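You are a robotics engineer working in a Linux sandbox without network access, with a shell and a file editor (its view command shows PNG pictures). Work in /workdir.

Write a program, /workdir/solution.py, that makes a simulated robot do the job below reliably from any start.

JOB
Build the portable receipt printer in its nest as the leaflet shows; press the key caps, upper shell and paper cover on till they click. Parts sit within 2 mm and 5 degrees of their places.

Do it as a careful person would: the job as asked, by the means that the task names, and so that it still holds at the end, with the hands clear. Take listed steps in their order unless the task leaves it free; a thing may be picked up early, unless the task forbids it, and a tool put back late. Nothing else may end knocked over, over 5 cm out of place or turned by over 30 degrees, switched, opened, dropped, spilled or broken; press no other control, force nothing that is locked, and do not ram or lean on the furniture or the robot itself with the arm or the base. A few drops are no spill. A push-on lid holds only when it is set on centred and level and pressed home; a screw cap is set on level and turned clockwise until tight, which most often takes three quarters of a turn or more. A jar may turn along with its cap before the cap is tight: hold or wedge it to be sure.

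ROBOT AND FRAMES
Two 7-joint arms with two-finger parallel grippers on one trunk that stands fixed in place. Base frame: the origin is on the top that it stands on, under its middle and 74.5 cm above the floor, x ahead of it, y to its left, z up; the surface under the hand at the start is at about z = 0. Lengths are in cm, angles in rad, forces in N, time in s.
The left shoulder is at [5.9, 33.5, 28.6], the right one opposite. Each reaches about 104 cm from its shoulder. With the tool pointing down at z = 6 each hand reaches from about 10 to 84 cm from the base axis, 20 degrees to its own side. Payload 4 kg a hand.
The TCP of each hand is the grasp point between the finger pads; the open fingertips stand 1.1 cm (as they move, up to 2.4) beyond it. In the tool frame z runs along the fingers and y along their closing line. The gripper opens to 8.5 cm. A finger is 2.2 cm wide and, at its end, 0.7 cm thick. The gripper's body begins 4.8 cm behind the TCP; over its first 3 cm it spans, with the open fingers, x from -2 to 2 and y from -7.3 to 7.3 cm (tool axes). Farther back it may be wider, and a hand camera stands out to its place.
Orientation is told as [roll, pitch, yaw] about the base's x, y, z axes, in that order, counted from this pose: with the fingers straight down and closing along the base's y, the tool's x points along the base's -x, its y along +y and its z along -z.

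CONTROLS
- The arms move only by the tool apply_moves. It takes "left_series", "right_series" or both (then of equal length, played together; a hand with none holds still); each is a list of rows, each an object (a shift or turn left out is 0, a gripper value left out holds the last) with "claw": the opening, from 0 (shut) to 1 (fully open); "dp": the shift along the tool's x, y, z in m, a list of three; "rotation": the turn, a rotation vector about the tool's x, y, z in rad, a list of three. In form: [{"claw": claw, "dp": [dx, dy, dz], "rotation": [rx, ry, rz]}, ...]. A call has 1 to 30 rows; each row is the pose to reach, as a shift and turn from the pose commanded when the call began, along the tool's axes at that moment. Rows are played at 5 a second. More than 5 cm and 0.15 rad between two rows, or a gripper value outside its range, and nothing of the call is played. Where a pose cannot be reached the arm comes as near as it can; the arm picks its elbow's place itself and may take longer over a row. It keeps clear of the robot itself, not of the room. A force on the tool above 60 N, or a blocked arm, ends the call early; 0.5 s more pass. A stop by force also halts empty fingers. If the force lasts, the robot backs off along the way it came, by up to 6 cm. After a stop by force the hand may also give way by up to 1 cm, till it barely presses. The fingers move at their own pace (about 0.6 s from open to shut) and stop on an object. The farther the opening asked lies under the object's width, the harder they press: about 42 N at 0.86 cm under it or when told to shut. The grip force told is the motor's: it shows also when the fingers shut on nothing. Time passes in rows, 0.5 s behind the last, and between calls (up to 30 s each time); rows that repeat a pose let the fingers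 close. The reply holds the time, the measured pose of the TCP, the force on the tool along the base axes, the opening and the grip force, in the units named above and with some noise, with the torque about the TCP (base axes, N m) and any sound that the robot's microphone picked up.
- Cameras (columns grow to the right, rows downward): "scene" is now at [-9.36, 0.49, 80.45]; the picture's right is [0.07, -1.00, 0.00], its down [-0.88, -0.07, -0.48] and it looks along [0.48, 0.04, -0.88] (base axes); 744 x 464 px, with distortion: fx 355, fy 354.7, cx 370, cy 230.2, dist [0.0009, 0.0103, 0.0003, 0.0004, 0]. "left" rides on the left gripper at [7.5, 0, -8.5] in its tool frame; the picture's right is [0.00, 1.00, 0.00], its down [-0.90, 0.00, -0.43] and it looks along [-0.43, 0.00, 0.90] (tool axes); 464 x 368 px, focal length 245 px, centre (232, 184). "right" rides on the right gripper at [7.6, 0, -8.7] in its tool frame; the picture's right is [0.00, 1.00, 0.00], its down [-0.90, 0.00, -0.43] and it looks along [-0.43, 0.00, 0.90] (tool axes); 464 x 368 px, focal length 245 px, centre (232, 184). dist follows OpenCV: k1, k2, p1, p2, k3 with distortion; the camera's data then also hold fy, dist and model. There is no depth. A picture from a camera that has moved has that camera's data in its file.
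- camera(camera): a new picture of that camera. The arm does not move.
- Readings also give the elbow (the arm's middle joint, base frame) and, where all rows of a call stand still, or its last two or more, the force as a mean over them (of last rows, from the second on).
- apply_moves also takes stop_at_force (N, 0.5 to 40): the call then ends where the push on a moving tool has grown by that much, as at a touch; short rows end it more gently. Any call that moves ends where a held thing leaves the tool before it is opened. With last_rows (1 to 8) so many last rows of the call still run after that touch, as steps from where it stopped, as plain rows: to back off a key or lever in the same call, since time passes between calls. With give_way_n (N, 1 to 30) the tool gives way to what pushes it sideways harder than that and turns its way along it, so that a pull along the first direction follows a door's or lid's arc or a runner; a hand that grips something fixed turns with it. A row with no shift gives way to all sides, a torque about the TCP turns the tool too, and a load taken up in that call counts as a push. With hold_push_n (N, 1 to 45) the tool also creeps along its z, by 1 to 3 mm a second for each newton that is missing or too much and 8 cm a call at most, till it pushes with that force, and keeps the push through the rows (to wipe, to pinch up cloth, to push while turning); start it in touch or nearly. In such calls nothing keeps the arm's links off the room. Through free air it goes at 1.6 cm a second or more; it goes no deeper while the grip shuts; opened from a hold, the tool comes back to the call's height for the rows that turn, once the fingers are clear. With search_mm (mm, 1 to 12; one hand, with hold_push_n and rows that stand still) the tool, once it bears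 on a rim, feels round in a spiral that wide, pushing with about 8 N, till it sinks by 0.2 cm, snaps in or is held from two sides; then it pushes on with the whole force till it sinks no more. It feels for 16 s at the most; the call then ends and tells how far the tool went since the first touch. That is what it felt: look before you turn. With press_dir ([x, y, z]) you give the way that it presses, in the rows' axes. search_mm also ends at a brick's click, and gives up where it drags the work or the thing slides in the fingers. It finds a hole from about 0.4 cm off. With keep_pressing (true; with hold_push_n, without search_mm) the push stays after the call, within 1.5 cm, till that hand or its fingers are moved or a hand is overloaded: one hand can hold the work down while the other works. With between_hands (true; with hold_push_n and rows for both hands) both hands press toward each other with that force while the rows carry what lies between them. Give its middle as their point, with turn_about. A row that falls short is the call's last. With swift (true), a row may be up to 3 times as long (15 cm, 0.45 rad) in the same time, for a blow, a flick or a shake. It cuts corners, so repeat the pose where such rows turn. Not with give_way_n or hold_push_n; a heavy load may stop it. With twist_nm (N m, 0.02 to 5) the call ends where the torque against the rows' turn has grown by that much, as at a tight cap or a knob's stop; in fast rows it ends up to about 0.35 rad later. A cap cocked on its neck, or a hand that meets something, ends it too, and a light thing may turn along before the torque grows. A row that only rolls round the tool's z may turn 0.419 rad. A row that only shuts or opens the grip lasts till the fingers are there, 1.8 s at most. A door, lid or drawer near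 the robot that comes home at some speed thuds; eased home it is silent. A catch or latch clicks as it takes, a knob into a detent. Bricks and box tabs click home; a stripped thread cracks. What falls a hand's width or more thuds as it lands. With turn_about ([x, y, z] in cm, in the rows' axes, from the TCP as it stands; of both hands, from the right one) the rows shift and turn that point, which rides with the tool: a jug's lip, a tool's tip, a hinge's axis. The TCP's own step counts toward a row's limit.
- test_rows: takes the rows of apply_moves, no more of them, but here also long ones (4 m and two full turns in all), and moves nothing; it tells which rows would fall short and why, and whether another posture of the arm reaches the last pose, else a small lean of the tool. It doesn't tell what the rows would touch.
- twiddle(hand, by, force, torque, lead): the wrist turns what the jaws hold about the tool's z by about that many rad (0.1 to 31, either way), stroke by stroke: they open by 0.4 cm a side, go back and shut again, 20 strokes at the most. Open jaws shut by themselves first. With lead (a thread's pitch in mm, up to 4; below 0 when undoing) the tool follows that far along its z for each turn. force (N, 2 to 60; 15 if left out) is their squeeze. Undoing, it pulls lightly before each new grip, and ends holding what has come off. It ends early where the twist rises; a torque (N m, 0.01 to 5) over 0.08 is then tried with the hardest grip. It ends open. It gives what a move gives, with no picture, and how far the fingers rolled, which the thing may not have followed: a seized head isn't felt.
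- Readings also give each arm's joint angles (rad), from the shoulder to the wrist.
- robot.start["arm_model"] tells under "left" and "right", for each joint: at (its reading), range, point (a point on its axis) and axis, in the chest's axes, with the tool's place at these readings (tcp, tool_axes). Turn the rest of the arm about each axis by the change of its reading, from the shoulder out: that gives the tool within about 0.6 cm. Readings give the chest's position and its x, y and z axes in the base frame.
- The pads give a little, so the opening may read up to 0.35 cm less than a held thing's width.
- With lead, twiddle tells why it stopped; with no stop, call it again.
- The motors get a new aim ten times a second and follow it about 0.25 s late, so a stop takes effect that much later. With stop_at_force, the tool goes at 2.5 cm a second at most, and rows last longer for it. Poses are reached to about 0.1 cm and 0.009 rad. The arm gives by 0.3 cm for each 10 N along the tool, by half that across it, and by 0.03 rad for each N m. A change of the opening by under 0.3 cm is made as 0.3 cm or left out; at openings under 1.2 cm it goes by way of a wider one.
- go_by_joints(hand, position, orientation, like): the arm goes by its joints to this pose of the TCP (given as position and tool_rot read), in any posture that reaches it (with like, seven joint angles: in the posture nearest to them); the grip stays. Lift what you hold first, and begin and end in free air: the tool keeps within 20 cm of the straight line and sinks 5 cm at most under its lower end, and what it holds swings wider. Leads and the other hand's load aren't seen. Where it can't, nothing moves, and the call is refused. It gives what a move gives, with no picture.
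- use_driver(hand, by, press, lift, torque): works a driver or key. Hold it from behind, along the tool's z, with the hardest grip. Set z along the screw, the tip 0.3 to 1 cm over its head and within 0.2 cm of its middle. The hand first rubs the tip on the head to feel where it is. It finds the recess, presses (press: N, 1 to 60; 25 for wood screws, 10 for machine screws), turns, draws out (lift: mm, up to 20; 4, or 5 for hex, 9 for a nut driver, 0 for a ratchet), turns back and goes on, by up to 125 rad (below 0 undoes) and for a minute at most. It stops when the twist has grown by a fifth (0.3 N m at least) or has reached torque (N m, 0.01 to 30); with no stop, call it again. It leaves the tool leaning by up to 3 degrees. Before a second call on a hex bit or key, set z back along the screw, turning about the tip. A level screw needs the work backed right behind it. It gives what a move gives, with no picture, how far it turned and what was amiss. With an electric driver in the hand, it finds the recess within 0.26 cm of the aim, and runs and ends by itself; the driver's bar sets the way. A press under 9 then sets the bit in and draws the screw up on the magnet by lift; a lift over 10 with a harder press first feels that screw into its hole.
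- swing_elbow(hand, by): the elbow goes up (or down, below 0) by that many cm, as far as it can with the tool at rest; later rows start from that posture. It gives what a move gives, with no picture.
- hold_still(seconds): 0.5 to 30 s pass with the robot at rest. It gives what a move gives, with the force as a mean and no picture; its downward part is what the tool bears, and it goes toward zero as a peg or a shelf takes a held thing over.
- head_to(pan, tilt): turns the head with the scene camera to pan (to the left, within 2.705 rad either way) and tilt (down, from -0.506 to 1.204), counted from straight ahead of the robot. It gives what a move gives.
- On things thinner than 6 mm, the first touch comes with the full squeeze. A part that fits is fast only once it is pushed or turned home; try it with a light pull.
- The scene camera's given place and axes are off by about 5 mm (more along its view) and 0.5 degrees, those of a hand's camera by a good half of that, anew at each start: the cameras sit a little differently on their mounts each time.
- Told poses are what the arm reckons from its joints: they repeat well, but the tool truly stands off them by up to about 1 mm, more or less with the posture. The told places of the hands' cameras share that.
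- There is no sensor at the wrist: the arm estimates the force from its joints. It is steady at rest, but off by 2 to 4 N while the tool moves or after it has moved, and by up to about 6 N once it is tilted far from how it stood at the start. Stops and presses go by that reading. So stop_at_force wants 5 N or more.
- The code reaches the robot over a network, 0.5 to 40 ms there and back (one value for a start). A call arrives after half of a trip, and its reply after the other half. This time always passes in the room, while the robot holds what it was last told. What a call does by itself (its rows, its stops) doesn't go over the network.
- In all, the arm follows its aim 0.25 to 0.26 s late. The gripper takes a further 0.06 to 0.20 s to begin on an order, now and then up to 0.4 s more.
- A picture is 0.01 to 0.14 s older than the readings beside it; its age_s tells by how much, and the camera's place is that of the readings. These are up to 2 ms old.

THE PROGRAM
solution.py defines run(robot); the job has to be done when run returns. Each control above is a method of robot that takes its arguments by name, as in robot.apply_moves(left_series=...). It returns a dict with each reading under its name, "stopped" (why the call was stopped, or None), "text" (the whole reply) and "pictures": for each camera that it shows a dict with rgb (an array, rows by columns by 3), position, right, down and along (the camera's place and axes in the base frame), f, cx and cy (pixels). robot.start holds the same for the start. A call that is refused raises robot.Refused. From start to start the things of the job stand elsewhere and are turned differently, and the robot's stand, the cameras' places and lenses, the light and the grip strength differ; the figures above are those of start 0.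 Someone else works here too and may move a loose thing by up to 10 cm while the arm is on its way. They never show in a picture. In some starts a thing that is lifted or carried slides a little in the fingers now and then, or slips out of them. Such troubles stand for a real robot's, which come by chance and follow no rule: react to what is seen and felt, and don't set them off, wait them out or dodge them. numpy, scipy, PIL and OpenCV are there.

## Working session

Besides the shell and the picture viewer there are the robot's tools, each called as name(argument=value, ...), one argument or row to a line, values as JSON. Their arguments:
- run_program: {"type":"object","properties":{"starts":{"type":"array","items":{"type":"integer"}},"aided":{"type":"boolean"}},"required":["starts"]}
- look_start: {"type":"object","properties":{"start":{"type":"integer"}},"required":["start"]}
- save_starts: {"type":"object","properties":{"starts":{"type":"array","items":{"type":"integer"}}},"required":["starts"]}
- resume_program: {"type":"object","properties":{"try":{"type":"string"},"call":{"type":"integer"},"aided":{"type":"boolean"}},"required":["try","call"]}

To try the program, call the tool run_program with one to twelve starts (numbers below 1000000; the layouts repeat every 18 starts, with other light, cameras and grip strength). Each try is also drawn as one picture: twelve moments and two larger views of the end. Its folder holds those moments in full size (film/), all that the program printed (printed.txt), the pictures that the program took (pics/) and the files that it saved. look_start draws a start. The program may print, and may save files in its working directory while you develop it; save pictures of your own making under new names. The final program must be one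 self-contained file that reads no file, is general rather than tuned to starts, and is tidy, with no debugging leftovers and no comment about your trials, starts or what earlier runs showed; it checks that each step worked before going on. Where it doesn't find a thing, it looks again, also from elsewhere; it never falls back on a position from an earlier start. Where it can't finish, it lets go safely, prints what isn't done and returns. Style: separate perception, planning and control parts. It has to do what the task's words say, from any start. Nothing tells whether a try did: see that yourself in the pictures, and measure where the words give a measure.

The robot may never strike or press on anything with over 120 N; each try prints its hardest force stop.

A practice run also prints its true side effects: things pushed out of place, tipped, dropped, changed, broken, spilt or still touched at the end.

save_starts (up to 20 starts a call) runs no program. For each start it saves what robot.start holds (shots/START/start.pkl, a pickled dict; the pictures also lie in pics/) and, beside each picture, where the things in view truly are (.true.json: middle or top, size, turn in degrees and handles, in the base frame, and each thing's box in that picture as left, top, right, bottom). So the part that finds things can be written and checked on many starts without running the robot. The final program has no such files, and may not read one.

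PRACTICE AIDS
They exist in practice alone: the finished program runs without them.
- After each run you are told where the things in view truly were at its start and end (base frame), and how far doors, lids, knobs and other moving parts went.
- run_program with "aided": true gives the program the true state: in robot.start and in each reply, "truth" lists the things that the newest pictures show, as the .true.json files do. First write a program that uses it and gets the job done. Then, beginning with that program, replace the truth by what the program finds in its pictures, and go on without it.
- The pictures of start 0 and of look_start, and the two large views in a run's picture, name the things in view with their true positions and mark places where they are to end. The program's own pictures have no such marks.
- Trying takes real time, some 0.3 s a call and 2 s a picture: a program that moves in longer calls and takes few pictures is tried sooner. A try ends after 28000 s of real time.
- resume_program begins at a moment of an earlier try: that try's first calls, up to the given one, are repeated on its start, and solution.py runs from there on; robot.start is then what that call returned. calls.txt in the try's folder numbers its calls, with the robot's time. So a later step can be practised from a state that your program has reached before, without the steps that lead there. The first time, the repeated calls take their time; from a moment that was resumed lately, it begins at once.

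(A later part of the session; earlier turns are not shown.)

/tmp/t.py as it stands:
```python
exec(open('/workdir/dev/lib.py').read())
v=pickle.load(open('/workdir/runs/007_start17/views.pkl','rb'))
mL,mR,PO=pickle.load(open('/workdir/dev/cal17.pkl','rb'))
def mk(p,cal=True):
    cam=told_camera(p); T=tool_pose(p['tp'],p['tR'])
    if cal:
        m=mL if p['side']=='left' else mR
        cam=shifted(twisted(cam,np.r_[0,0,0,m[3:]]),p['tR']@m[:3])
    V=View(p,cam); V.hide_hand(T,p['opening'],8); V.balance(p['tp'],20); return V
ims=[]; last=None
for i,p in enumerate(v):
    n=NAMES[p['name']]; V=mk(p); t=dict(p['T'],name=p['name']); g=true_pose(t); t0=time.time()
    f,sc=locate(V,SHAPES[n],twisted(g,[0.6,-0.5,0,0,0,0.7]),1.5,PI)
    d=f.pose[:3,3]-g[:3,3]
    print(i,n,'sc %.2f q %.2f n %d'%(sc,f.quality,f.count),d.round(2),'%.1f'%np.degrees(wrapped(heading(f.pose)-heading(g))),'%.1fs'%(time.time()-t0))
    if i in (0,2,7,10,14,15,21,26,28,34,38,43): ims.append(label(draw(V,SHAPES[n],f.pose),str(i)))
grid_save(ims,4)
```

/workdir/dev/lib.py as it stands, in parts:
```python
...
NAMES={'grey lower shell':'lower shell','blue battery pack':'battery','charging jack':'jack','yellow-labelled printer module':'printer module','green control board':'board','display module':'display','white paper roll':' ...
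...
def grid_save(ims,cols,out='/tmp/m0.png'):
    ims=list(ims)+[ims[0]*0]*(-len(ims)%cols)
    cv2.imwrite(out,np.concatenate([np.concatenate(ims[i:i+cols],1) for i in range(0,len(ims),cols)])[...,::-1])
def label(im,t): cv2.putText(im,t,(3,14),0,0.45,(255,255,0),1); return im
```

```bash
cd /workdir; cat dev/kin0.py dev/mot0.py; cat solution.py | head -150
```

```text
def skew(a):
    return np.array([[0,-a[2],a[1]],[a[2],0,-a[0]],[-a[1],a[0],0.]])
class Chain:
    def __init__(s,start,side):
        m=start['arm_model'][side]
        C=np.array(start['chest axes']).T; c=np.array(start['chest position'])
        s.at=np.array(m['at']); s.lim=np.array(m['range'])
        s.pt=np.array(m['point'])@C.T+c; ax=np.array(m['axis'])@C.T; s.ax=ax/np.linalg.norm(ax,axis=1)[:,None]
        s.tcp=C@np.array(m['tcp'])+c; s.Rt=Rot.from_matrix(C@np.array(m['tool_axes']).T).as_matrix()
        s.K=[skew(a) for a in s.ax]
    def fk(s,q):
        q=np.atleast_2d(q); n=len(q)
        R=np.broadcast_to(np.eye(3),(n,3,3)); t=np.zeros((n,3)); P=[];A=[]
        for i in range(7):
            P.append(R@s.pt[i]+t); A.append(R@s.ax[i])
            d=(q[:,i]-s.at[i])[:,None,None]; K=s.K[i]
            Ri=np.eye(3)+np.sin(d)*K+(1-np.cos(d))*(K@K)
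            R=R@Ri; t=P[-1]-R@s.pt[i]
        return R@s.tcp+t, R@s.Rt, np.stack(P,1), np.stack(A,1)
    def ik(s,p,R,q,it=40,margin=0.08):
        q=np.array(np.atleast_2d(q),float)
        for _ in range(it):
            x,Rx,P,A=s.fk(q)
            e=np.concatenate([(p-x)/30,Rot.from_matrix(R@Rx.transpose(0,2,1)).as_rotvec()],1)
            J=np.concatenate([np.cross(A,x[:,None]-P)/30,A],2).transpose(0,2,1)
            dq=(J.transpose(0,2,1)@np.linalg.solve(J@J.transpose(0,2,1)+1e-3*np.eye(6),e[...,None]))[...,0]
            dq*=np.minimum(1,0.5/np.maximum(1e-9,np.abs(dq).max(1)))[:,None]
            q=np.clip(q+dq,s.lim[:,0]+margin,s.lim[:,1]-margin)
        return q,np.linalg.norm(e,axis=1)<2e-3
def wrap(a): return (a+np.pi)%(2*np.pi)-np.pi
def Rz(a): return Rot.from_euler('z',a).as_matrix()
def toolR(yaw,pitch=0.): return Rz(yaw)@rpy2R([0,pitch,0])
class Hand:
    def __init__(s,robot,side):
        s.r=robot; s.side=side; s.last=robot.start; s.ch=Chain(robot.start,side); s.sg=1 if side=='left' else -1
        s.base=s.ch.pt[0][:2]; s.sync(); s.claw=1.0
    def meas(s): return np.array(s.last[s.side+'_position'],float), rpy2R(s.last[s.side+'_tool_rot'])
    def sync(s): s.p,s.R=s.meas()
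    @property
    def q(s): return np.array(s.last[s.side+'_joint angles'])
    def polar(s,p,R):
        w=p-R[:,2]*31; d=w[:2]-s.base
        return np.arctan2(d[1],d[0]),np.hypot(*d),w[2]
    def posture(s,p,R):
        az,r,z=s.polar(p,R); rpy=R2rpy(R); rel=(rpy[2]-az)%(2*np.pi)
        j7=s.sg*(np.pi-rel)
        q,ok=s.ch.ik(p,R,[[-s.sg*az,0.5,0,1.7,0,0.9,j7]],it=25)
        return q[0] if ok[0] and abs(q[0][2])<0.8 else None
    def play(s,poses,claw=None,**kw):
        while poses:
            part,poses=poses[:30],poses[30:]
            rows=[{'dp':[float(x) for x in s.R.T@(p-s.p)/100],'rotation':[float(x) for x in Rot.from_matrix(s.R.T@R).as_rotvec()]} for p,R in part]
            if claw is not None:
                s.claw=claw
                for r in rows: r['claw']=float(claw)
            s.last=s.r.apply_moves(**{s.side+'_series':rows},**kw)
            if s.last['stopped'] or 'out of reach' in s.last['text']:
                print('  STOP',s.last['stopped'],[l for l in s.last['text'].splitlines() if 'reach' in l]); s.sync(); return False
            s.p,s.R=part[-1]
        return True
    def line(s,p,R=None,step=4.,hold=0,claw=None,**kw):
        R=s.R if R is None else R; p=np.array(p,float); rv=Rot.from_matrix(s.R.T@R).as_rotvec()
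        n=max(1,int(np.ceil(max(np.linalg.norm(p-s.p)/step,np.linalg.norm(rv)/0.14))))
        ps=[(s.p+(p-s.p)*t,s.R@Rot.from_rotvec(rv*t).as_matrix()) for t in np.arange(1,n+1)/n]
        return s.play(ps+[ps[-1]]*hold,claw,**kw)
    def travel(s,p,R,zsafe=8.,hold=1,claw=None):
        p=np.array(p,float)
        a0,r0,_=s.polar(s.p,s.R); a1,r1,_=s.polar(p,R); e0=R2rpy(s.R); e1=R2rpy(R)
        g=np.pi-s.sg*s.q[6]; rel0=g+wrap(e0[2]-a0-g); rel1=(e1[2]-a1)%(2*np.pi)
        t=np.linspace(0,1,400); az=a0+(a1-a0)*t; r=r0+(r1-r0)*t
        Rs=Rot.from_euler('xyz',np.stack([e0[0]+(e1[0]-e0[0])*t,e0[1]+(e1[1]-e0[1])*t,az+rel0+(rel1-rel0)*t],1)).as_matrix()@R0
        P=np.zeros((400,3)); P[:,:2]=s.base+r[:,None]*np.stack([np.cos(az),np.sin(az)],1)+Rs[:,:2,2]*31
        P[:,2]=np.maximum(s.p[2]+(p[2]-s.p[2])*t,zsafe)
        up=np.linspace(s.p,P[0],40); dn=np.linspace(P[-1],p,40)
        P=np.concatenate([up,P,dn]); Rs=np.concatenate([[Rs[0]]*40,Rs,[Rs[-1]]*40])
        d=np.maximum(np.linalg.norm(np.diff(P,axis=0),axis=1)/4.5,Rot.from_matrix(Rs[:-1].transpose(0,2,1)@Rs[1:]).magnitude()/0.13)
        c=np.concatenate([[0],np.cumsum(d)]); n=max(1,int(np.ceil(c[-1])))
        idx=np.minimum(np.searchsorted(c,np.arange(1,n+1)/n*c[-1]-1e-9),len(P)-1); idx[-1]=len(P)-1
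        ps=[(P[i],Rs[i]) for i in idx]; ps+=[ps[-1]]*hold
        ok=True
        for i in range(0,len(ps),22):
            ok=s.play(ps[i:i+22],claw)
            if not ok: break
        return ok
    def pic(s):
        r=s.r.camera(camera=s.side); pic=dict(r['pictures'][s.side]); pic['tp'],pic['tR']=s.meas(); pic['side']=s.side
        pic['opening']=s.last[s.side+'_opening']; pic['q']=s.q; pic['truth']=r.get('truth')
        return pic
    def park(s):
        a=s.sg*1.0
        return s.travel([s.base[0]+30*np.cos(a),s.base[1]+30*np.sin(a),22],toolR(a+np.pi*0.9),15)
import numpy as np, time, os, sys
from scipy.spatial.transform import Rotation as Rot
R0=np.diag([-1.,1.,-1.])
def rpy2R(r): return Rot.from_euler('xyz',r).as_matrix()@R0
def R2rpy(R): return Rot.from_matrix(R@R0).as_euler('xyz')
class Arm:
    def __init__(s,robot,side):
        s.r=robot; s.side=side; s.last=robot.start; s.sync()
    def meas(s):
        return np.array(s.last[s.side+'_position'],float), rpy2R(s.last[s.side+'_tool_rot'])
    def sync(s): s.p,s.R=s.meas()
    def rows(s,p,R,step=3.5,ang=0.12,claw=None,hold=0):
        dp=s.R.T@(np.array(p,float)-s.p); rv=Rot.from_matrix(s.R.T@R).as_rotvec()
        n=max(1,int(np.ceil(max(np.linalg.norm(dp)/step,np.linalg.norm(rv)/ang))))
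        return n,dp,rv
    def move(s,p,R=None,claw=None,step=3.5,ang=0.12,hold=0,**kw):
        if R is None: R=s.R
        while True:
            n,dp,rv=s.rows(p,R,step,ang)
            m=min(n,30-hold)
            rows=[{'dp':list(dp*(i+1)/n/100),'rotation':list(rv*(i+1)/n)} for i in range(m)]
            if m==n: rows+= [dict(rows[-1]) for _ in range(hold)]
            if claw is not None:
                for r in rows: r['claw']=claw
            s.last=s.r.apply_moves(**{s.side+'_series':rows},**kw)
            if s.last['stopped']:
                print('STOP',s.last['stopped']); s.sync(); return s.last
            s.p=s.p+s.R@(dp*m/n); s.R=s.R@Rot.from_rotvec(rv*m/n).as_matrix()
            if m==n: return s.last
    def pic(s):
        return s.r.camera(camera=s.side)['pictures'][s.side]
CAMP=np.array([7.55,0,-8.6]); CAMA=np.array([-0.43,0,0.903])
def look_pose(target,dist,R):
    return np.array(target,float)-R@CAMA*dist-R@CAMP
def skew(a):
    return np.array([[0,-a[2],a[1]],[a[2],0,-a[0]],[-a[1],a[0],0.]])
class Chain:
    def __init__(s,start,side):
        m=start['arm_model'][side]
        C=np.array(start['chest axes']).T; c=np.array(start['chest position'])
        s.at=np.array(m['at']); s.lim=np.array(m['range'])
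        s.pt=np.array(m['point'])@C.T+c; ax=np.array(m['axis'])@C.T; s.ax=ax/np.linalg.norm(ax,axis=1)[:,None]
        s.tcp=C@np.array(m['tcp'])+c; s.Rt=Rot.from_matrix(C@np.array(m['tool_axes']).T).as_matrix()
        s.K=[skew(a) for a in s.ax]
    def fk(s,q):
        q=np.atleast_2d(q); n=len(q)
        R=np.broadcast_to(np.eye(3),(n,3,3)); t=np.zeros((n,3)); P=[];A=[]
        for i in range(7):
            P.append(R@s.pt[i]+t); A.append(R@s.ax[i])
            d=(q[:,i]-s.at[i])[:,None,None]; K=s.K[i]
            Ri=np.eye(3)+np.sin(d)*K+(1-np.cos(d))*(K@K)
            R=R@Ri; t=P[-1]-R@s.pt[i]
        return R@s.tcp+t, R@s.Rt, np.stack(P,1), np.stack(A,1)
    def ik(s,p,R,q,it=40,margin=0.08):
        q=np.array(np.atleast_2d(q),float)
        for _ in range(it):
            x,Rx,P,A=s.fk(q)
            e=np.concatenate([(p-x)/30,Rot.from_matrix(R@Rx.transpose(0,2,1)).as_rotvec()],1)
            J=np.concatenate([np.cross(A,x[:,None]-P)/30,A],2).transpose(0,2,1)
            dq=(J.transpose(0,2,1)@np.linalg.solve(J@J.transpose(0,2,1)+1e-3*np.eye(6),e[...,None]))[...,0]
            dq*=np.minimum(1,0.5/np.maximum(1e-9,np.abs(dq).max(1)))[:,None]
            q=np.clip(q+dq,s.lim[:,0]+margin,s.lim[:,1]-margin)
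        return q,np.linalg.norm(e,axis=1)<2e-3
def wrap(a): return (a+np.pi)%(2*np.pi)-np.pi
def Rz(a): return Rot.from_euler('z',a).as_matrix()
def toolR(yaw,pitch=0.): return Rz(yaw)@rpy2R([0,pitch,0])
class Hand:
    def __init__(s,robot,side):
        s.r=robot; s.side=side; s.last=robot.start; s.ch=Chain(robot.start,side); s.sg=1 if side=='left' else -1
        s.base=s.ch.pt[0][:2]; s.sync(); s.claw=1.0
    def meas(s): return np.array(s.last[s.side+'_position'],float), rpy2R(s.last[s.side+'_tool_rot'])
    def sync(s): s.p,s.R=s.meas()
    @property
    def q(s): return np.array(s.last[s.side+'_joint angles'])
    def polar(s,p,R):
        w=p-R[:,2]*31; d=w[:2]-s.base
        return np.arctan2(d[1],d[0]),np.hypot(*d),w[2]
    def posture(s,p,R):
        az,r,z=s.polar(p,R); rpy=R2rpy(R); rel=(rpy[2]-az)%(2*np.pi)
        j7=s.sg*(np.pi-rel)
        q,ok=s.ch.ik(p,R,[[-s.sg*az,0.5,0,1.7,0,0.9,j7]],it=25)
        return q[0] if ok[0] and abs(q[0][2])<0.8 else None
    def play(s,poses,claw=None,**kw):
        while poses:
            part,poses=poses[:30],poses[30:]
            rows=[{'dp':[float(x) for x in s.R.T@(p-s.p)/100],'rotation':[float(x) for x in Rot.from_matrix(s.R.T@R).as_rotvec()]} for p,R in part]
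            if claw is not None:
                s.claw=claw
                for r in rows: r['claw']=float(claw)
            s.last=s.r.apply_moves(**{s.side+'_series':rows},**kw)
            if s.last['stopped'] or 'out of reach' in s.last['text']:
                print('  STOP',s.last['stopped'],[l for l in s.last['text'].splitlines() if 'reach' in l]); s.sync(); return False
            s.p,s.R=part[-1]
        return True
    def line(s,p,R=None,step=4.,hold=0,claw=None,**kw):
        R=s.R if R is None else R; p=np.array(p,float); rv=Rot.from_matrix(s.R.T@R).as_rotvec()
        n=max(1,int(np.ceil(max(np.linalg.norm(p-s.p)/step,np.linalg.norm(rv)/0.14))))
        ps=[(s.p+(p-s.p)*t,s.R@Rot.from_rotvec(rv*t).as_matrix()) for t in np.arange(1,n+1)/n]
        return s.play(ps+[ps[-1]]*hold,claw,**kw)
    def travel(s,p,R,zsafe=8.,hold=1,claw=None):
        p=np.array(p,float)
        a0,r0,_=s.polar(s.p,s.R); a1,r1,_=s.polar(p,R); e0=R2rpy(s.R); e1=R2rpy(R)
        g=np.pi-s.sg*s.q[6]; rel0=g+wrap(e0[2]-a0-g); rel1=(e1[2]-a1)%(2*np.pi)
        t=np.linspace(0,1,400); az=a0+(a1-a0)*t; r=r0+(r1-r0)*t
        Rs=Rot.from_euler('xyz',np.stack([e0[0]+(e1[0]-e0[0])*t,e0[1]+(e1[1]-e0[1])*t,az+rel0+(rel1-rel0)*t],1)).as_matrix()@R0
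        P=np.zeros((400,3)); P[:,:2]=s.base+r[:,None]*np.stack([np.cos(az),np.sin(az)],1)+Rs[:,:2,2]*31
        P[:,2]=np.maximum(s.p[2]+(p[2]-s.p[2])*t,zsafe)
        up=np.linspace(s.p,P[0],40); dn=np.linspace(P[-1],p,40)
        P=np.concatenate([up,P,dn]); Rs=np.concatenate([[Rs[0]]*40,Rs,[Rs[-1]]*40])
        d=np.maximum(np.linalg.norm(np.diff(P,axis=0),axis=1)/4.5,Rot.from_matrix(Rs[:-1].transpose(0,2,1)@Rs[1:]).magnitude()/0.13)
        c=np.concatenate([[0],np.cumsum(d)]); n=max(1,int(np.ceil(c[-1])))
        idx=np.minimum(np.searchsorted(c,np.arange(1,n+1)/n*c[-1]-1e-9),len(P)-1); idx[-1]=len(P)-1
        ps=[(P[i],Rs[i]) for i in idx]; ps+=[ps[-1]]*hold
        ok=True
        for i in range(0,len(ps),22):
            ok=s.play(ps[i:i+22],claw)
            if not ok: break
        return ok
    def pic(s):
        r=s.r.camera(camera=s.side); pic=dict(r['pictures'][s.side]); pic['tp'],pic['tR']=s.meas(); pic['side']=s.side
        pic['opening']=s.last[s.side+'_opening']; pic['q']=s.q; pic['truth']=r.get('truth')
        return pic
    def park(s):
        a=s.sg*1.0
        return s.travel([s.base[0]+30*np.cos(a),s.base[1]+30*np.sin(a),22],toolR(a+np.pi*0.9),15)
import pickle
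def run(robot):
    H={s:Hand(robot,s) for s in ('left','right')}; L=H['left']; R=H['right']
    out=[]
    def look(a,tgt,dist,yaw,pitch,name,z=12):
        Rr=toolR(yaw,pitch); p=look_pose(tgt,dist,Rr)
        print(name,p.round(1),a.posture(p,Rr))
        a.travel(p,Rr,z); pic=a.pic(); pic['name']=name; out.append(pic); return pic
    R.park()
    L.travel([38,8,10],toolR(np.pi),10)
    def shot(name):
        pic=R.pic(); pic['name']=name; pic['other']=L.meas(); pic['oo']=L.last['left_opening']; out.append(pic)
    L.travel([38,8,12],toolR(-np.pi/2),10)
    look(R,[38,8,16],24,np.pi/2,-0.9,'x')
    for c in (1,0.6,0.3,0):
        L.line(L.p,hold=4,claw=c); shot('side'); pic=L.pic(); pic['name']='own'; out.append(pic); print(c,L.last['left_opening'])
    L.travel([38,8,12],toolR(np.pi),10,claw=0.6); shot('front')
    R.park()
    # fingertip reach: touch the table
    for c in (0,0.25,0.5,0.8,1.0):
        L.travel([38,42,4.0],toolR(np.pi),4 if c else 10,claw=c,hold=3)
        L.line([38,42,0.3],step=0.25,stop_at_force=6)
        print('touch',c,L.last['left_opening'],L.last['left_position'],L.last['left_wrist_force'],L.last['clock'])
        r=robot.hold_still(seconds=0.5); print('   ',r['left_position'],r['left_mean force'])
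        L.line([38,42,4])
```

View /workdir/start0/pics/000_scene.png

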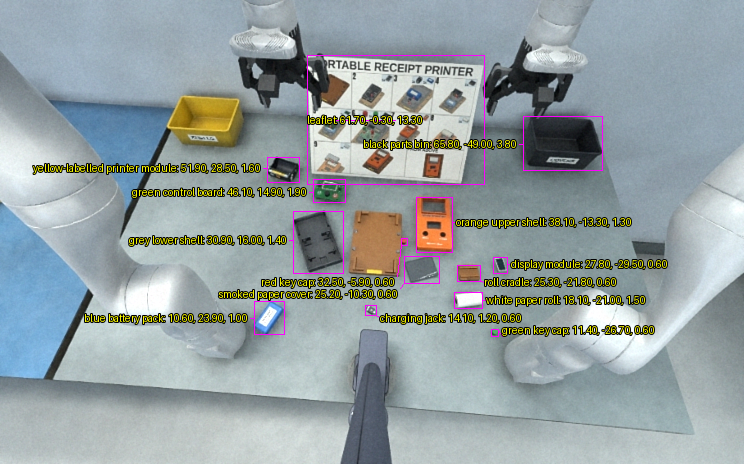

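```bash
cd /workdir; time python3 /tmp/t.py; cat shots/0/pics/*scene*.true.json | head -c 2500
```

```text
0 lower shell sc 0.41 q 0.61 n 146 [-0.19 -0.04  0.  ] -179.6 0.8s
1 lower shell sc 0.46 q 0.83 n 159 [-0.14 -0.05  0.02] 0.5 0.7s
2 lower shell sc 0.40 q 0.77 n 136 [-0.19 -0.06  0.03] 0.4 0.7s
3 lower shell sc 0.59 q 0.80 n 145 [-0.17 -0.02  0.03] 0.5 0.8s
4 lower shell sc 0.53 q 0.83 n 141 [-0.16 -0.01  0.04] 0.4 0.8s
5 board sc -0.13 q 0.71 n 131 [-0.23 -0.06  0.05] 0.5 0.7s
6 board sc 0.14 q 0.73 n 125 [-0.21 -0.14  0.07] 0.5 0.7s
7 board sc 0.10 q 0.63 n 118 [-0.31 -0.09  0.05] 0.8 0.7s
8 board sc 0.11 q 0.72 n 127 [-0.22 -0.03  0.08] 0.7 0.7s
9 board sc 0.22 q 0.69 n 120 [-0.14 -0.11  0.06] 0.7 0.7s
10 jack sc 0.13 q 0.75 n 14 [-0.13  0.    0.  ] 2.1 1.0s
11 jack sc 0.32 q 0.81 n 14 [-0.28 -0.03  0.  ] -0.1 1.0s
12 jack sc 0.15 q 0.75 n 14 [-0.22 -0.08  0.  ] 2.4 0.9s
13 jack sc 0.18 q 0.88 n 14 [-0.27 -0.1  -0.  ] -0.9 0.9s
14 jack sc 0.12 q 0.25 n 14 [-1.02 -0.28 -0.  ] 15.6 0.9s
15 red cap sc 0.15 q 0.79 n 17 [-0.21 -0.07 -0.  ] 40.1 0.1s
16 red cap sc 0.13 q 0.68 n 17 [-0.22 -0.09 -0.  ] 40.1 0.1s
17 red cap sc 0.02 q 0.71 n 12 [-0.17 -0.09  0.  ] 40.1 0.1s
18 red cap sc 0.19 q 0.84 n 17 [-0.24 -0.01 -0.  ] 40.1 0.1s
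19 red cap sc 0.23 q 0.74 n 17 [-0.21 -0.06 -0.  ] 40.1 0.1s
20 nest sc 0.27 q 0.63 n 66 [-0.34 -0.07 -0.04] 0.3 0.5s
21 nest sc 0.24 q 0.66 n 72 [-0.41  0.05 -0.  ] 0.4 0.5s
22 nest sc 0.12 q 0.77 n 72 [-0.48 -0.07 -0.01] 0.3 0.5s
23 nest sc 0.31 q 0.54 n 72 [-0.4  -0.21 -0.03] 0.3 0.6s
24 nest sc 0.14 q 0.76 n 82 [-0.41 -0.02 -0.02] 0.3 0.6s
25 printer module sc 0.21 q 0.87 n 44 [-0.23  0.07  0.01] 0.6 0.6s
26 printer module sc 0.21 q 0.59 n 39 [-0.05  0.01  0.  ] 0.7 0.6s
27 printer module sc 0.21 q 0.86 n 40 [-0.19  0.04  0.  ] 0.7 0.6s
28 upper shell sc 0.15 q 0.85 n 73 [0.06 0.01 0.03] -0.2 0.4s
29 upper shell sc 0.12 q 0.98 n 86 [ 0.08 -0.05  0.  ] -0.1 0.5s
30 upper shell sc 0.14 q 0.96 n 72 [ 0.03 -0.02  0.04] -0.0 0.4s
31 upper shell sc 0.23 q 0.96 n 73 [ 0.08 -0.05  0.  ] 0.1 0.4s
32 upper shell sc 0.16 q 0.95 n 79 [ 0.13 -0.02  0.02] -0.2 0.4s
33 cover sc 0.56 q 0.68 n 17 [0.12 0.14 0.01] 0.1 0.3s
34 cover sc 0.46 q 0.57 n 19 [ 0.2   0.02 -0.  ] 0.6 0.3s
35 cover sc 0.56 q 0.54 n 24 [ 0.14  0.06 -0.01] 0.3 0.3s
36 cover sc 0.40 q 0.24 n 15 [ 2.59 -2.46  0.  ] -40.8 0.3s
37 cover sc 0.64 q 0.57 n 19 [-0.02  0.01 -0.  ] 0.3 0.3s
38 display sc 0.20 q 0.91 n 20 [ 0.05 -0.01 -0.01] -0.5 0.5s
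39 display sc 0.08 q 0.23 n 20 [ 1.17 -0.57  0.  ] 61.4 0.5s
40 display sc 0.15 q 0.91 n 20 [ 0.03  0.   -0.  ] 0.3 0.5s
41 display sc 0.10 q 0.14 n 20 [ 2.46  0.25 -0.  ] -62.5 0.5s
42 display sc 0.09 q 0.36 n 20 [-0.05  1.09 -0.  ] 1.1 0.5s
43 roll sc -0.06 q 0.22 n 16 [ 1.72  0.7  -0.  ] 47.7 0.3s
44 roll sc 0.42 q 0.40 n 8 [-0.29 -0.07 -0.  ] -1.2 0.3s
45 roll sc 0.44 q 0.40 n 8 [ 0.06 -0.11  0.  ] 0.4 0.3s
{"time_s": 0.0, "things": [{"name": "grey lower shell", "centre": [30.9, 16.0, 1.4], "size": [8.8, 15.0, 2.8], "yaw": -65.0, "tilt": 0, "foot_top_z": [0.0, 2.8], "box": [293, 211, 343, 273]}, {"name": "blue battery pack", "centre": [10.6, 23.9, 1.0], "size": [6.7, 3.7, 1.9], "yaw": 155.0, "tilt": 0, "foot_top_z": [0.0, 1.9], "box": [254, 301, 284, 334]}, {"name": "charging jack", "centre": [14.1, 1.2, 0.6], "size": [2.2, 1.3, 1.1], "yaw": -116.0, "tilt": 0, "foot_top_z": [0.0, 1.1], "box": [365, 305, 376, 315]}, {"name": "yellow-labelled printer module", "centre": [51.9, 28.5, 1.6], "size": [7.1, 5.6, 3.2], "yaw": 73.0, "tilt": 0, "foot_top_z": [0.0, 3.2], "box": [267, 157, 299, 182]}, {"name": "green control board", "centre": [46.1, 14.9, 1.9], "size": [7.6, 6.0, 1.1], "yaw": -98.0, "tilt": 0, "foot_top_z": [1.4, 2.5], "box": [313, 179, 345, 202]}, {"name": "display module", "centre": [27.8, -29.5, 0.6], "size": [3.4, 2.0, 1.2], "yaw": 12.0, "tilt": 0, "foot_top_z": [0.0, 1.2], "box": [493, 257, 507, 273]}, {"name": "white paper roll", "centre": [18.1, -21.0, 1.5], "size": [5.7, 3.0, 3.0], "yaw": 102.0, "tilt": 137, "foot_top_z": [-0.6, 3.6], "box": [454, 292, 482, 308]}, {"name": "green key cap", "centre": [11.4, -26.7, 0.6], "size": [1.3, 1.3, 1.2], "yaw": -148.0, "tilt": 0, "foot_top_z": [0.0, 1.3], "box": [491, 329, 498, 336]}, {"name": "red key cap", "centre":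 [32.5, -5.9, 0.6], "size": [1.3, 1.3, 1.2], "yaw": 136.0, "tilt": 0, "foot_top_z": [0.0, 1.3], "box": [401, 238, 407, 245]}, {"name": "orange upper shell", "centre": [38.1, -13.3, 1.3], "size": [8.8, 15.0, 2.6], "yaw": -89.0, "tilt": 0, "foot_top_z": [0.0, 2.6], "box": [416, 197, 452, 252]}, {"name": "smoked paper cover", "centre": [25.2, -10.3, 0.6], "size": [7.0, 5.2, 1.2], "yaw": 109.0, "tilt": 0, "foot_top_z": [0.0, 1.2], "box": [404, 256, 439, 283]}, {"name": "leaflet", "centre": [61.7, -0.3, 13.3], "size": [42.0, 19.3, 26.5], "yaw": -90.0, "tilt": 0, "foot_top_z": [0.0, 26.5], "box": [307, 55, 484, 184]}, {"name": "roll cradle", "centre": [25.3, -21.8, 0.6], "size": [5.0, 4.0, 1.1], "yaw": -84.0, "tilt": 0, "foot_top_z": [0.0, 1.1], "box": [457, 265, 480, 281]}, {"name": "black parts bin", "centre": [65.8, -49.0, 3.8], "size": [17.0, 12.5, 7.5], "yaw": -90.0, "tilt": 0, "foot_top_z": [0.0, 7.5], "box": [523, 116, 602, 170]}]}
real	0m26.866s
user	0m30.848s
sys	0m0.325s
```

```bash
cd /workdir; cat > /tmp/t2.py <<'E'
exec(open('/workdir/dev/lib.py').read())
s=pickle.load(open('shots/0/start.pkl','rb'))
print(s.keys())
for side in SIDES:
    m=s['arm_model'][side]
    for k in m: print(side,k,np.array(m[k]).round(3).tolist())
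v=pickle.load(open('/workdir/runs/007_start17/views.pkl','rb'))
for i in range(0,46,3): print(i,v[i]['side'],v[i].get('q'),v[i]['tp'])
v=pickle.load(open('/workdir/runs/008_start15/views.pkl','rb'))
for p in v: print(p['side'],p.get('q'),p['tp'])
for k in range(18):
    T=json.load(open(glob.glob(f'shots/{k}/pics/*scene*.true.json')[0]))['things']
    o=[]
    for t in T:
        n=NAMES[t['name']]
        if n not in STEPS: continue
        c=np.array(t['centre'][:2]); dl=np.hypot(*(c-[6,33])); dr=np.hypot(*(c-[6,-33])); d0=np.hypot(*c)
        if min(dl,dr)<15 or d0<14 or max(dl,dr)>72 and min(dl,dr)<24.5: o.append('%s(%.0f,%.0f) L%.1f R%.1f T%.1f'%(n,*c,dl,dr,d0))
    print(k,len([t for t in T if NAMES[t['name']] in STEPS]),o)
E
python3 /tmp/t2.py
```

```text
dict_keys(['stopped', 'text', 'clock', 'left_position', 'left_tool_rot', 'left_wrist_force', 'left_moment', 'left_opening', 'left_gripper_force', 'left_joint angles', 'left_elbow', 'right_position', 'right_tool_rot', 'right_wrist_force', 'right_moment', 'right_opening', 'right_gripper_force', 'right_joint angles', 'right_elbow', 'chest position', 'chest axes', 'head pan, tilt', 'pictures', 'arm_model'])
left at [-0.108, 0.246, -0.638, 1.502, 0.149, 1.445, 2.604]
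left range [[-3.054, 3.054], [-2.199, 2.199], [-3.054, 3.054], [0.035, 2.531], [-3.054, 3.054], [-2.042, 2.042], [-3.054, 3.054]]
left point [[6.0, 33.0, -12.83], [5.94, 33.53, 0.0], [10.97, 34.72, 20.41], [15.75, 34.72, 40.91], [33.22, 23.63, 38.32], [42.25, 18.26, 36.95], [42.21, 18.31, 20.21]]
left axis [[0.0, 0.0, -1.0], [-0.107, 0.994, 0.0], [0.242, 0.026, 0.97], [0.488, 0.861, -0.145], [0.853, -0.506, -0.129], [0.51, 0.86, 0.002], [-0.002, 0.004, -1.0]]Traceback (most recent call last):
  File "/tmp/t2.py", line 6, in <module>
    for k in m: print(side,k,np.array(m[k]).round(3).tolist())
                             ~~~~~~~~~~~~~~~~~~~~^^^
numpy._core._exceptions._UFuncOutputCastingError: Cannot cast ufunc 'multiply' output from dtype('float64') to dtype('bool') with casting rule 'same_kind'
```

```bash
cd /workdir; sed -i 's/np.array(m\[k\]).round(3).tolist()/m[k]/' /tmp/t2.py; python3 /tmp/t2.py
```

```text
dict_keys(['stopped', 'text', 'clock', 'left_position', 'left_tool_rot', 'left_wrist_force', 'left_moment', 'left_opening', 'left_gripper_force', 'left_joint angles', 'left_elbow', 'right_position', 'right_tool_rot', 'right_wrist_force', 'right_moment', 'right_opening', 'right_gripper_force', 'right_joint angles', 'right_elbow', 'chest position', 'chest axes', 'head pan, tilt', 'pictures', 'arm_model'])
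left at [-0.10751, 0.24609, -0.63809, 1.5022, 0.14923, 1.44531, 2.60368]
left range [[-3.05433, 3.05433], [-2.19911, 2.19911], [-3.05433, 3.05433], [0.03491, 2.53073], [-3.05433, 3.05433], [-2.04204, 2.04204], [-3.05433, 3.05433]]
left point [[6.0, 33.0, -12.83], [5.94, 33.53, 0.0], [10.97, 34.72, 20.41], [15.75, 34.72, 40.91], [33.22, 23.63, 38.32], [42.25, 18.26, 36.95], [42.21, 18.31, 20.21]]
left axis [[0.0, 0.0, -1.0], [-0.1074, 0.9942, 0.0], [0.2421, 0.0261, 0.9699], [0.4882, 0.8606, -0.1451], [0.8531, -0.5056, -0.1287], [0.5101, 0.8601, 0.0024], [-0.0018, 0.0039, -1.0]]
left slides [False, False, False, False, False, False, False]
left tcp [42.18, 18.37, 6.0]
left tool_axes [[-1.0, -0.0025, 0.0018], [-0.0025, 1.0, 0.0039], [-0.0018, 0.0039, -1.0]]
right at [-0.56618, 0.61854, -1.3186, 1.48231, 0.59812, 1.49802, 2.39424]
right range [[-3.05433, 3.05433], [-2.19911, 2.19911], [-3.05433, 3.05433], [0.03491, 2.53073], [-3.05433, 3.05433], [-2.04204, 2.04204], [-3.05433, 3.05433]]
right point [[6.0, -33.0, -12.83], [5.71, -33.45, 0.0], [15.67, -40.54, 17.14], [25.62, -46.67, 34.64], [40.53, -32.14, 33.49], [48.27, -24.94, 32.73], [48.26, -24.93, 15.98]]
right axis [[0.0, 0.0, 1.0], [0.5364, 0.844, 0.0], [-0.4894, 0.311, -0.8147], [-0.532, 0.6338, 0.5615], [-0.7315, -0.678, 0.0722], [-0.6798, 0.7334, -0.0002], [-0.0005, -0.0002, 1.0]]
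right slides [False, False, False, False, False, False, False]
right tcp [48.27, -24.92, 1.78]
right tool_axes [[-1.0, -0.0001, -0.0005], [-0.0001, 1.0, 0.0002], [0.0005, 0.0002, -1.0]]
0 left [-0.014  0.365 -0.412  2.414  0.354  0.412  2.384] [30.09 24.79  8.35]
3 left [ 1.401  0.531  1.075  2.433 -0.695  0.595 -1.391] [27.38 20.98  8.  ]
6 left [ 0.405  0.642  0.572  2.061 -0.96   0.866 -0.628] [43.66 22.34  7.01]
9 left [0.302 0.499 0.091 2.293 1.154 0.009 1.845] [46.76 24.93  6.93]
12 left [ 0.012  0.607 -0.431  2.395 -0.276 -0.237  0.712] [42.03 14.73  5.45]
15 left [ 1.04   0.74   0.717  2.012 -1.339  0.667 -1.398] [45.08  2.19  5.66]
18 left [ 0.878  0.855  0.298  1.499 -0.073  1.127  0.513] [42.54  7.35  5.7 ]
21 left [1.114 0.668 0.23  1.815 0.086 0.951 0.599] [32.03  6.35  8.01]
24 left [ 1.614  1.04   1.052  1.573 -0.538  1.299 -2.049] [32.04  0.42  7.51]
27 left [ 0.696  0.637 -0.712  2.227  0.82   0.557  1.119] [17.19  2.64  5.33]
30 right [ 0.379  0.621 -0.543  2.028  0.072  0.808 -0.873] [23.08 -6.85  8.76]
33 right [ 0.042  0.757 -0.67   2.007  1.086  0.93   0.555] [ 45.11 -23.65   5.59]
36 right [-0.145  0.7   -0.379  1.946 -0.162  0.635 -1.161] [ 42.74 -18.45   5.7 ]
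39 right [-0.634  0.679 -0.531  2.101 -0.028  0.527 -1.271] [ 40.81 -31.56   5.6 ]
42 right [-0.38   0.756 -0.803  2.154  1.178  0.96   0.386] [ 41.24 -37.26   5.62]
45 right [ 0.309  0.442  0.234  2.461 -0.394  0.267 -2.646] [ 31.5  -29.53   5.23]
right [ 0.326  0.379  0.232  2.203 -1.3    1.038 -0.686] [37.94 -4.   22.  ]
right [ 0.326  0.379  0.232  2.203 -1.3    1.038 -0.686] [37.94 -4.   22.  ]
left [ 0.813  0.475  0.208  1.927 -0.138  0.752 -2.094] [37.99  7.97 12.02]
right [ 0.326  0.379  0.232  2.203 -1.3    1.038 -0.686] [37.94 -4.   22.  ]
left [ 0.813  0.475  0.208  1.927 -0.138  0.752 -2.094] [37.99  7.97 12.02]
right [ 0.326  0.379  0.232  2.203 -1.3    1.038 -0.686] [37.94 -4.   22.  ]
left [ 0.813  0.475  0.208  1.927 -0.138  0.752 -2.094] [37.99  7.97 12.02]
right [ 0.326  0.379  0.232  2.203 -1.3    1.038 -0.686] [37.94 -4.   22.  ]
left [ 0.813  0.475  0.208  1.927 -0.138  0.752 -2.094] [37.99  7.97 12.01]
right [ 0.326  0.379  0.232  2.203 -1.3    1.038 -0.686] [37.94 -4.   22.  ]
left [-0.127  0.286 -0.346  2.004 -0.44   1.435 -0.646] [22.96 15.63 26.32]
left [-0.154 -0.113 -0.312  2.058 -0.768  1.44  -1.152] [22.23  8.4  36.  ]
right [ 0.007  0.161  0.391  2.182 -0.475  1.751 -0.342] [ 17.66 -22.15  31.78]
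0 11 ['battery(11,24) L10.2 R57.1 T26.1', 'green cap(11,-27) L59.9 R8.3 T29.0']
1 11 []
2 11 ['cover(6,-21) L53.9 R12.1 T21.7']
3 11 ['battery(16,26) L12.3 R60.2 T30.9', 'roll(18,-37) L71.3 R12.6 T41.3', 'green cap(0,-13) L46.7 R20.6 T13.3']
4 11 ['jack(15,32) L9.4 R65.3 T35.1', 'roll(14,-22) L55.6 R13.5 T26.0']
5 11 ['jack(11,1) L32.0 R34.8 T11.1', 'printer module(-7,-12) L46.5 R25.1 T13.7', 'display(15,35) L9.5 R69.0 T38.5', 'green cap(-1,31) L7.5 R64.2 T30.8']
6 11 ['jack(16,28) L10.8 R61.6 T31.9']
7 11 ['display(10,3) L30.6 R36.0 T10.8', 'roll(5,8) L24.5 R41.5 T9.8']
8 11 ['printer module(7,22) L11.5 R54.5 T22.5', 'green cap(3,-22) L54.9 R11.6 T22.0']
9 11 ['battery(22,44) L19.3 R78.6 T49.1']
10 11 ['lower shell(13,3) L31.1 R36.3 T13.1', 'battery(4,21) L12.0 R54.4 T21.6']
11 11 []
12 11 []
13 11 ['cover(12,1) L32.6 R34.7 T12.5']
14 11 ['cover(19,-30) L64.2 R13.1 T35.3']
15 11 []
16 11 ['printer module(13,22) L12.8 R55.7 T25.8']
17 11 ['battery(24,41) L19.9 R75.9 T47.4', 'printer module(13,3) L31.1 R36.3 T13.1']
```

```bash
cd /workdir; cat > /tmp/t3.py <<'E'
exec(open('/workdir/dev/lib.py').read())
v=pickle.load(open('/workdir/runs/007_start17/views.pkl','rb'))
grid_save([label(v[i]['rgb'].copy(),str(i)) for i in (0,7,14,26,30,36,39,41,43)],3)
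E
python3 /tmp/t3.py
```

```text
(no output)
```

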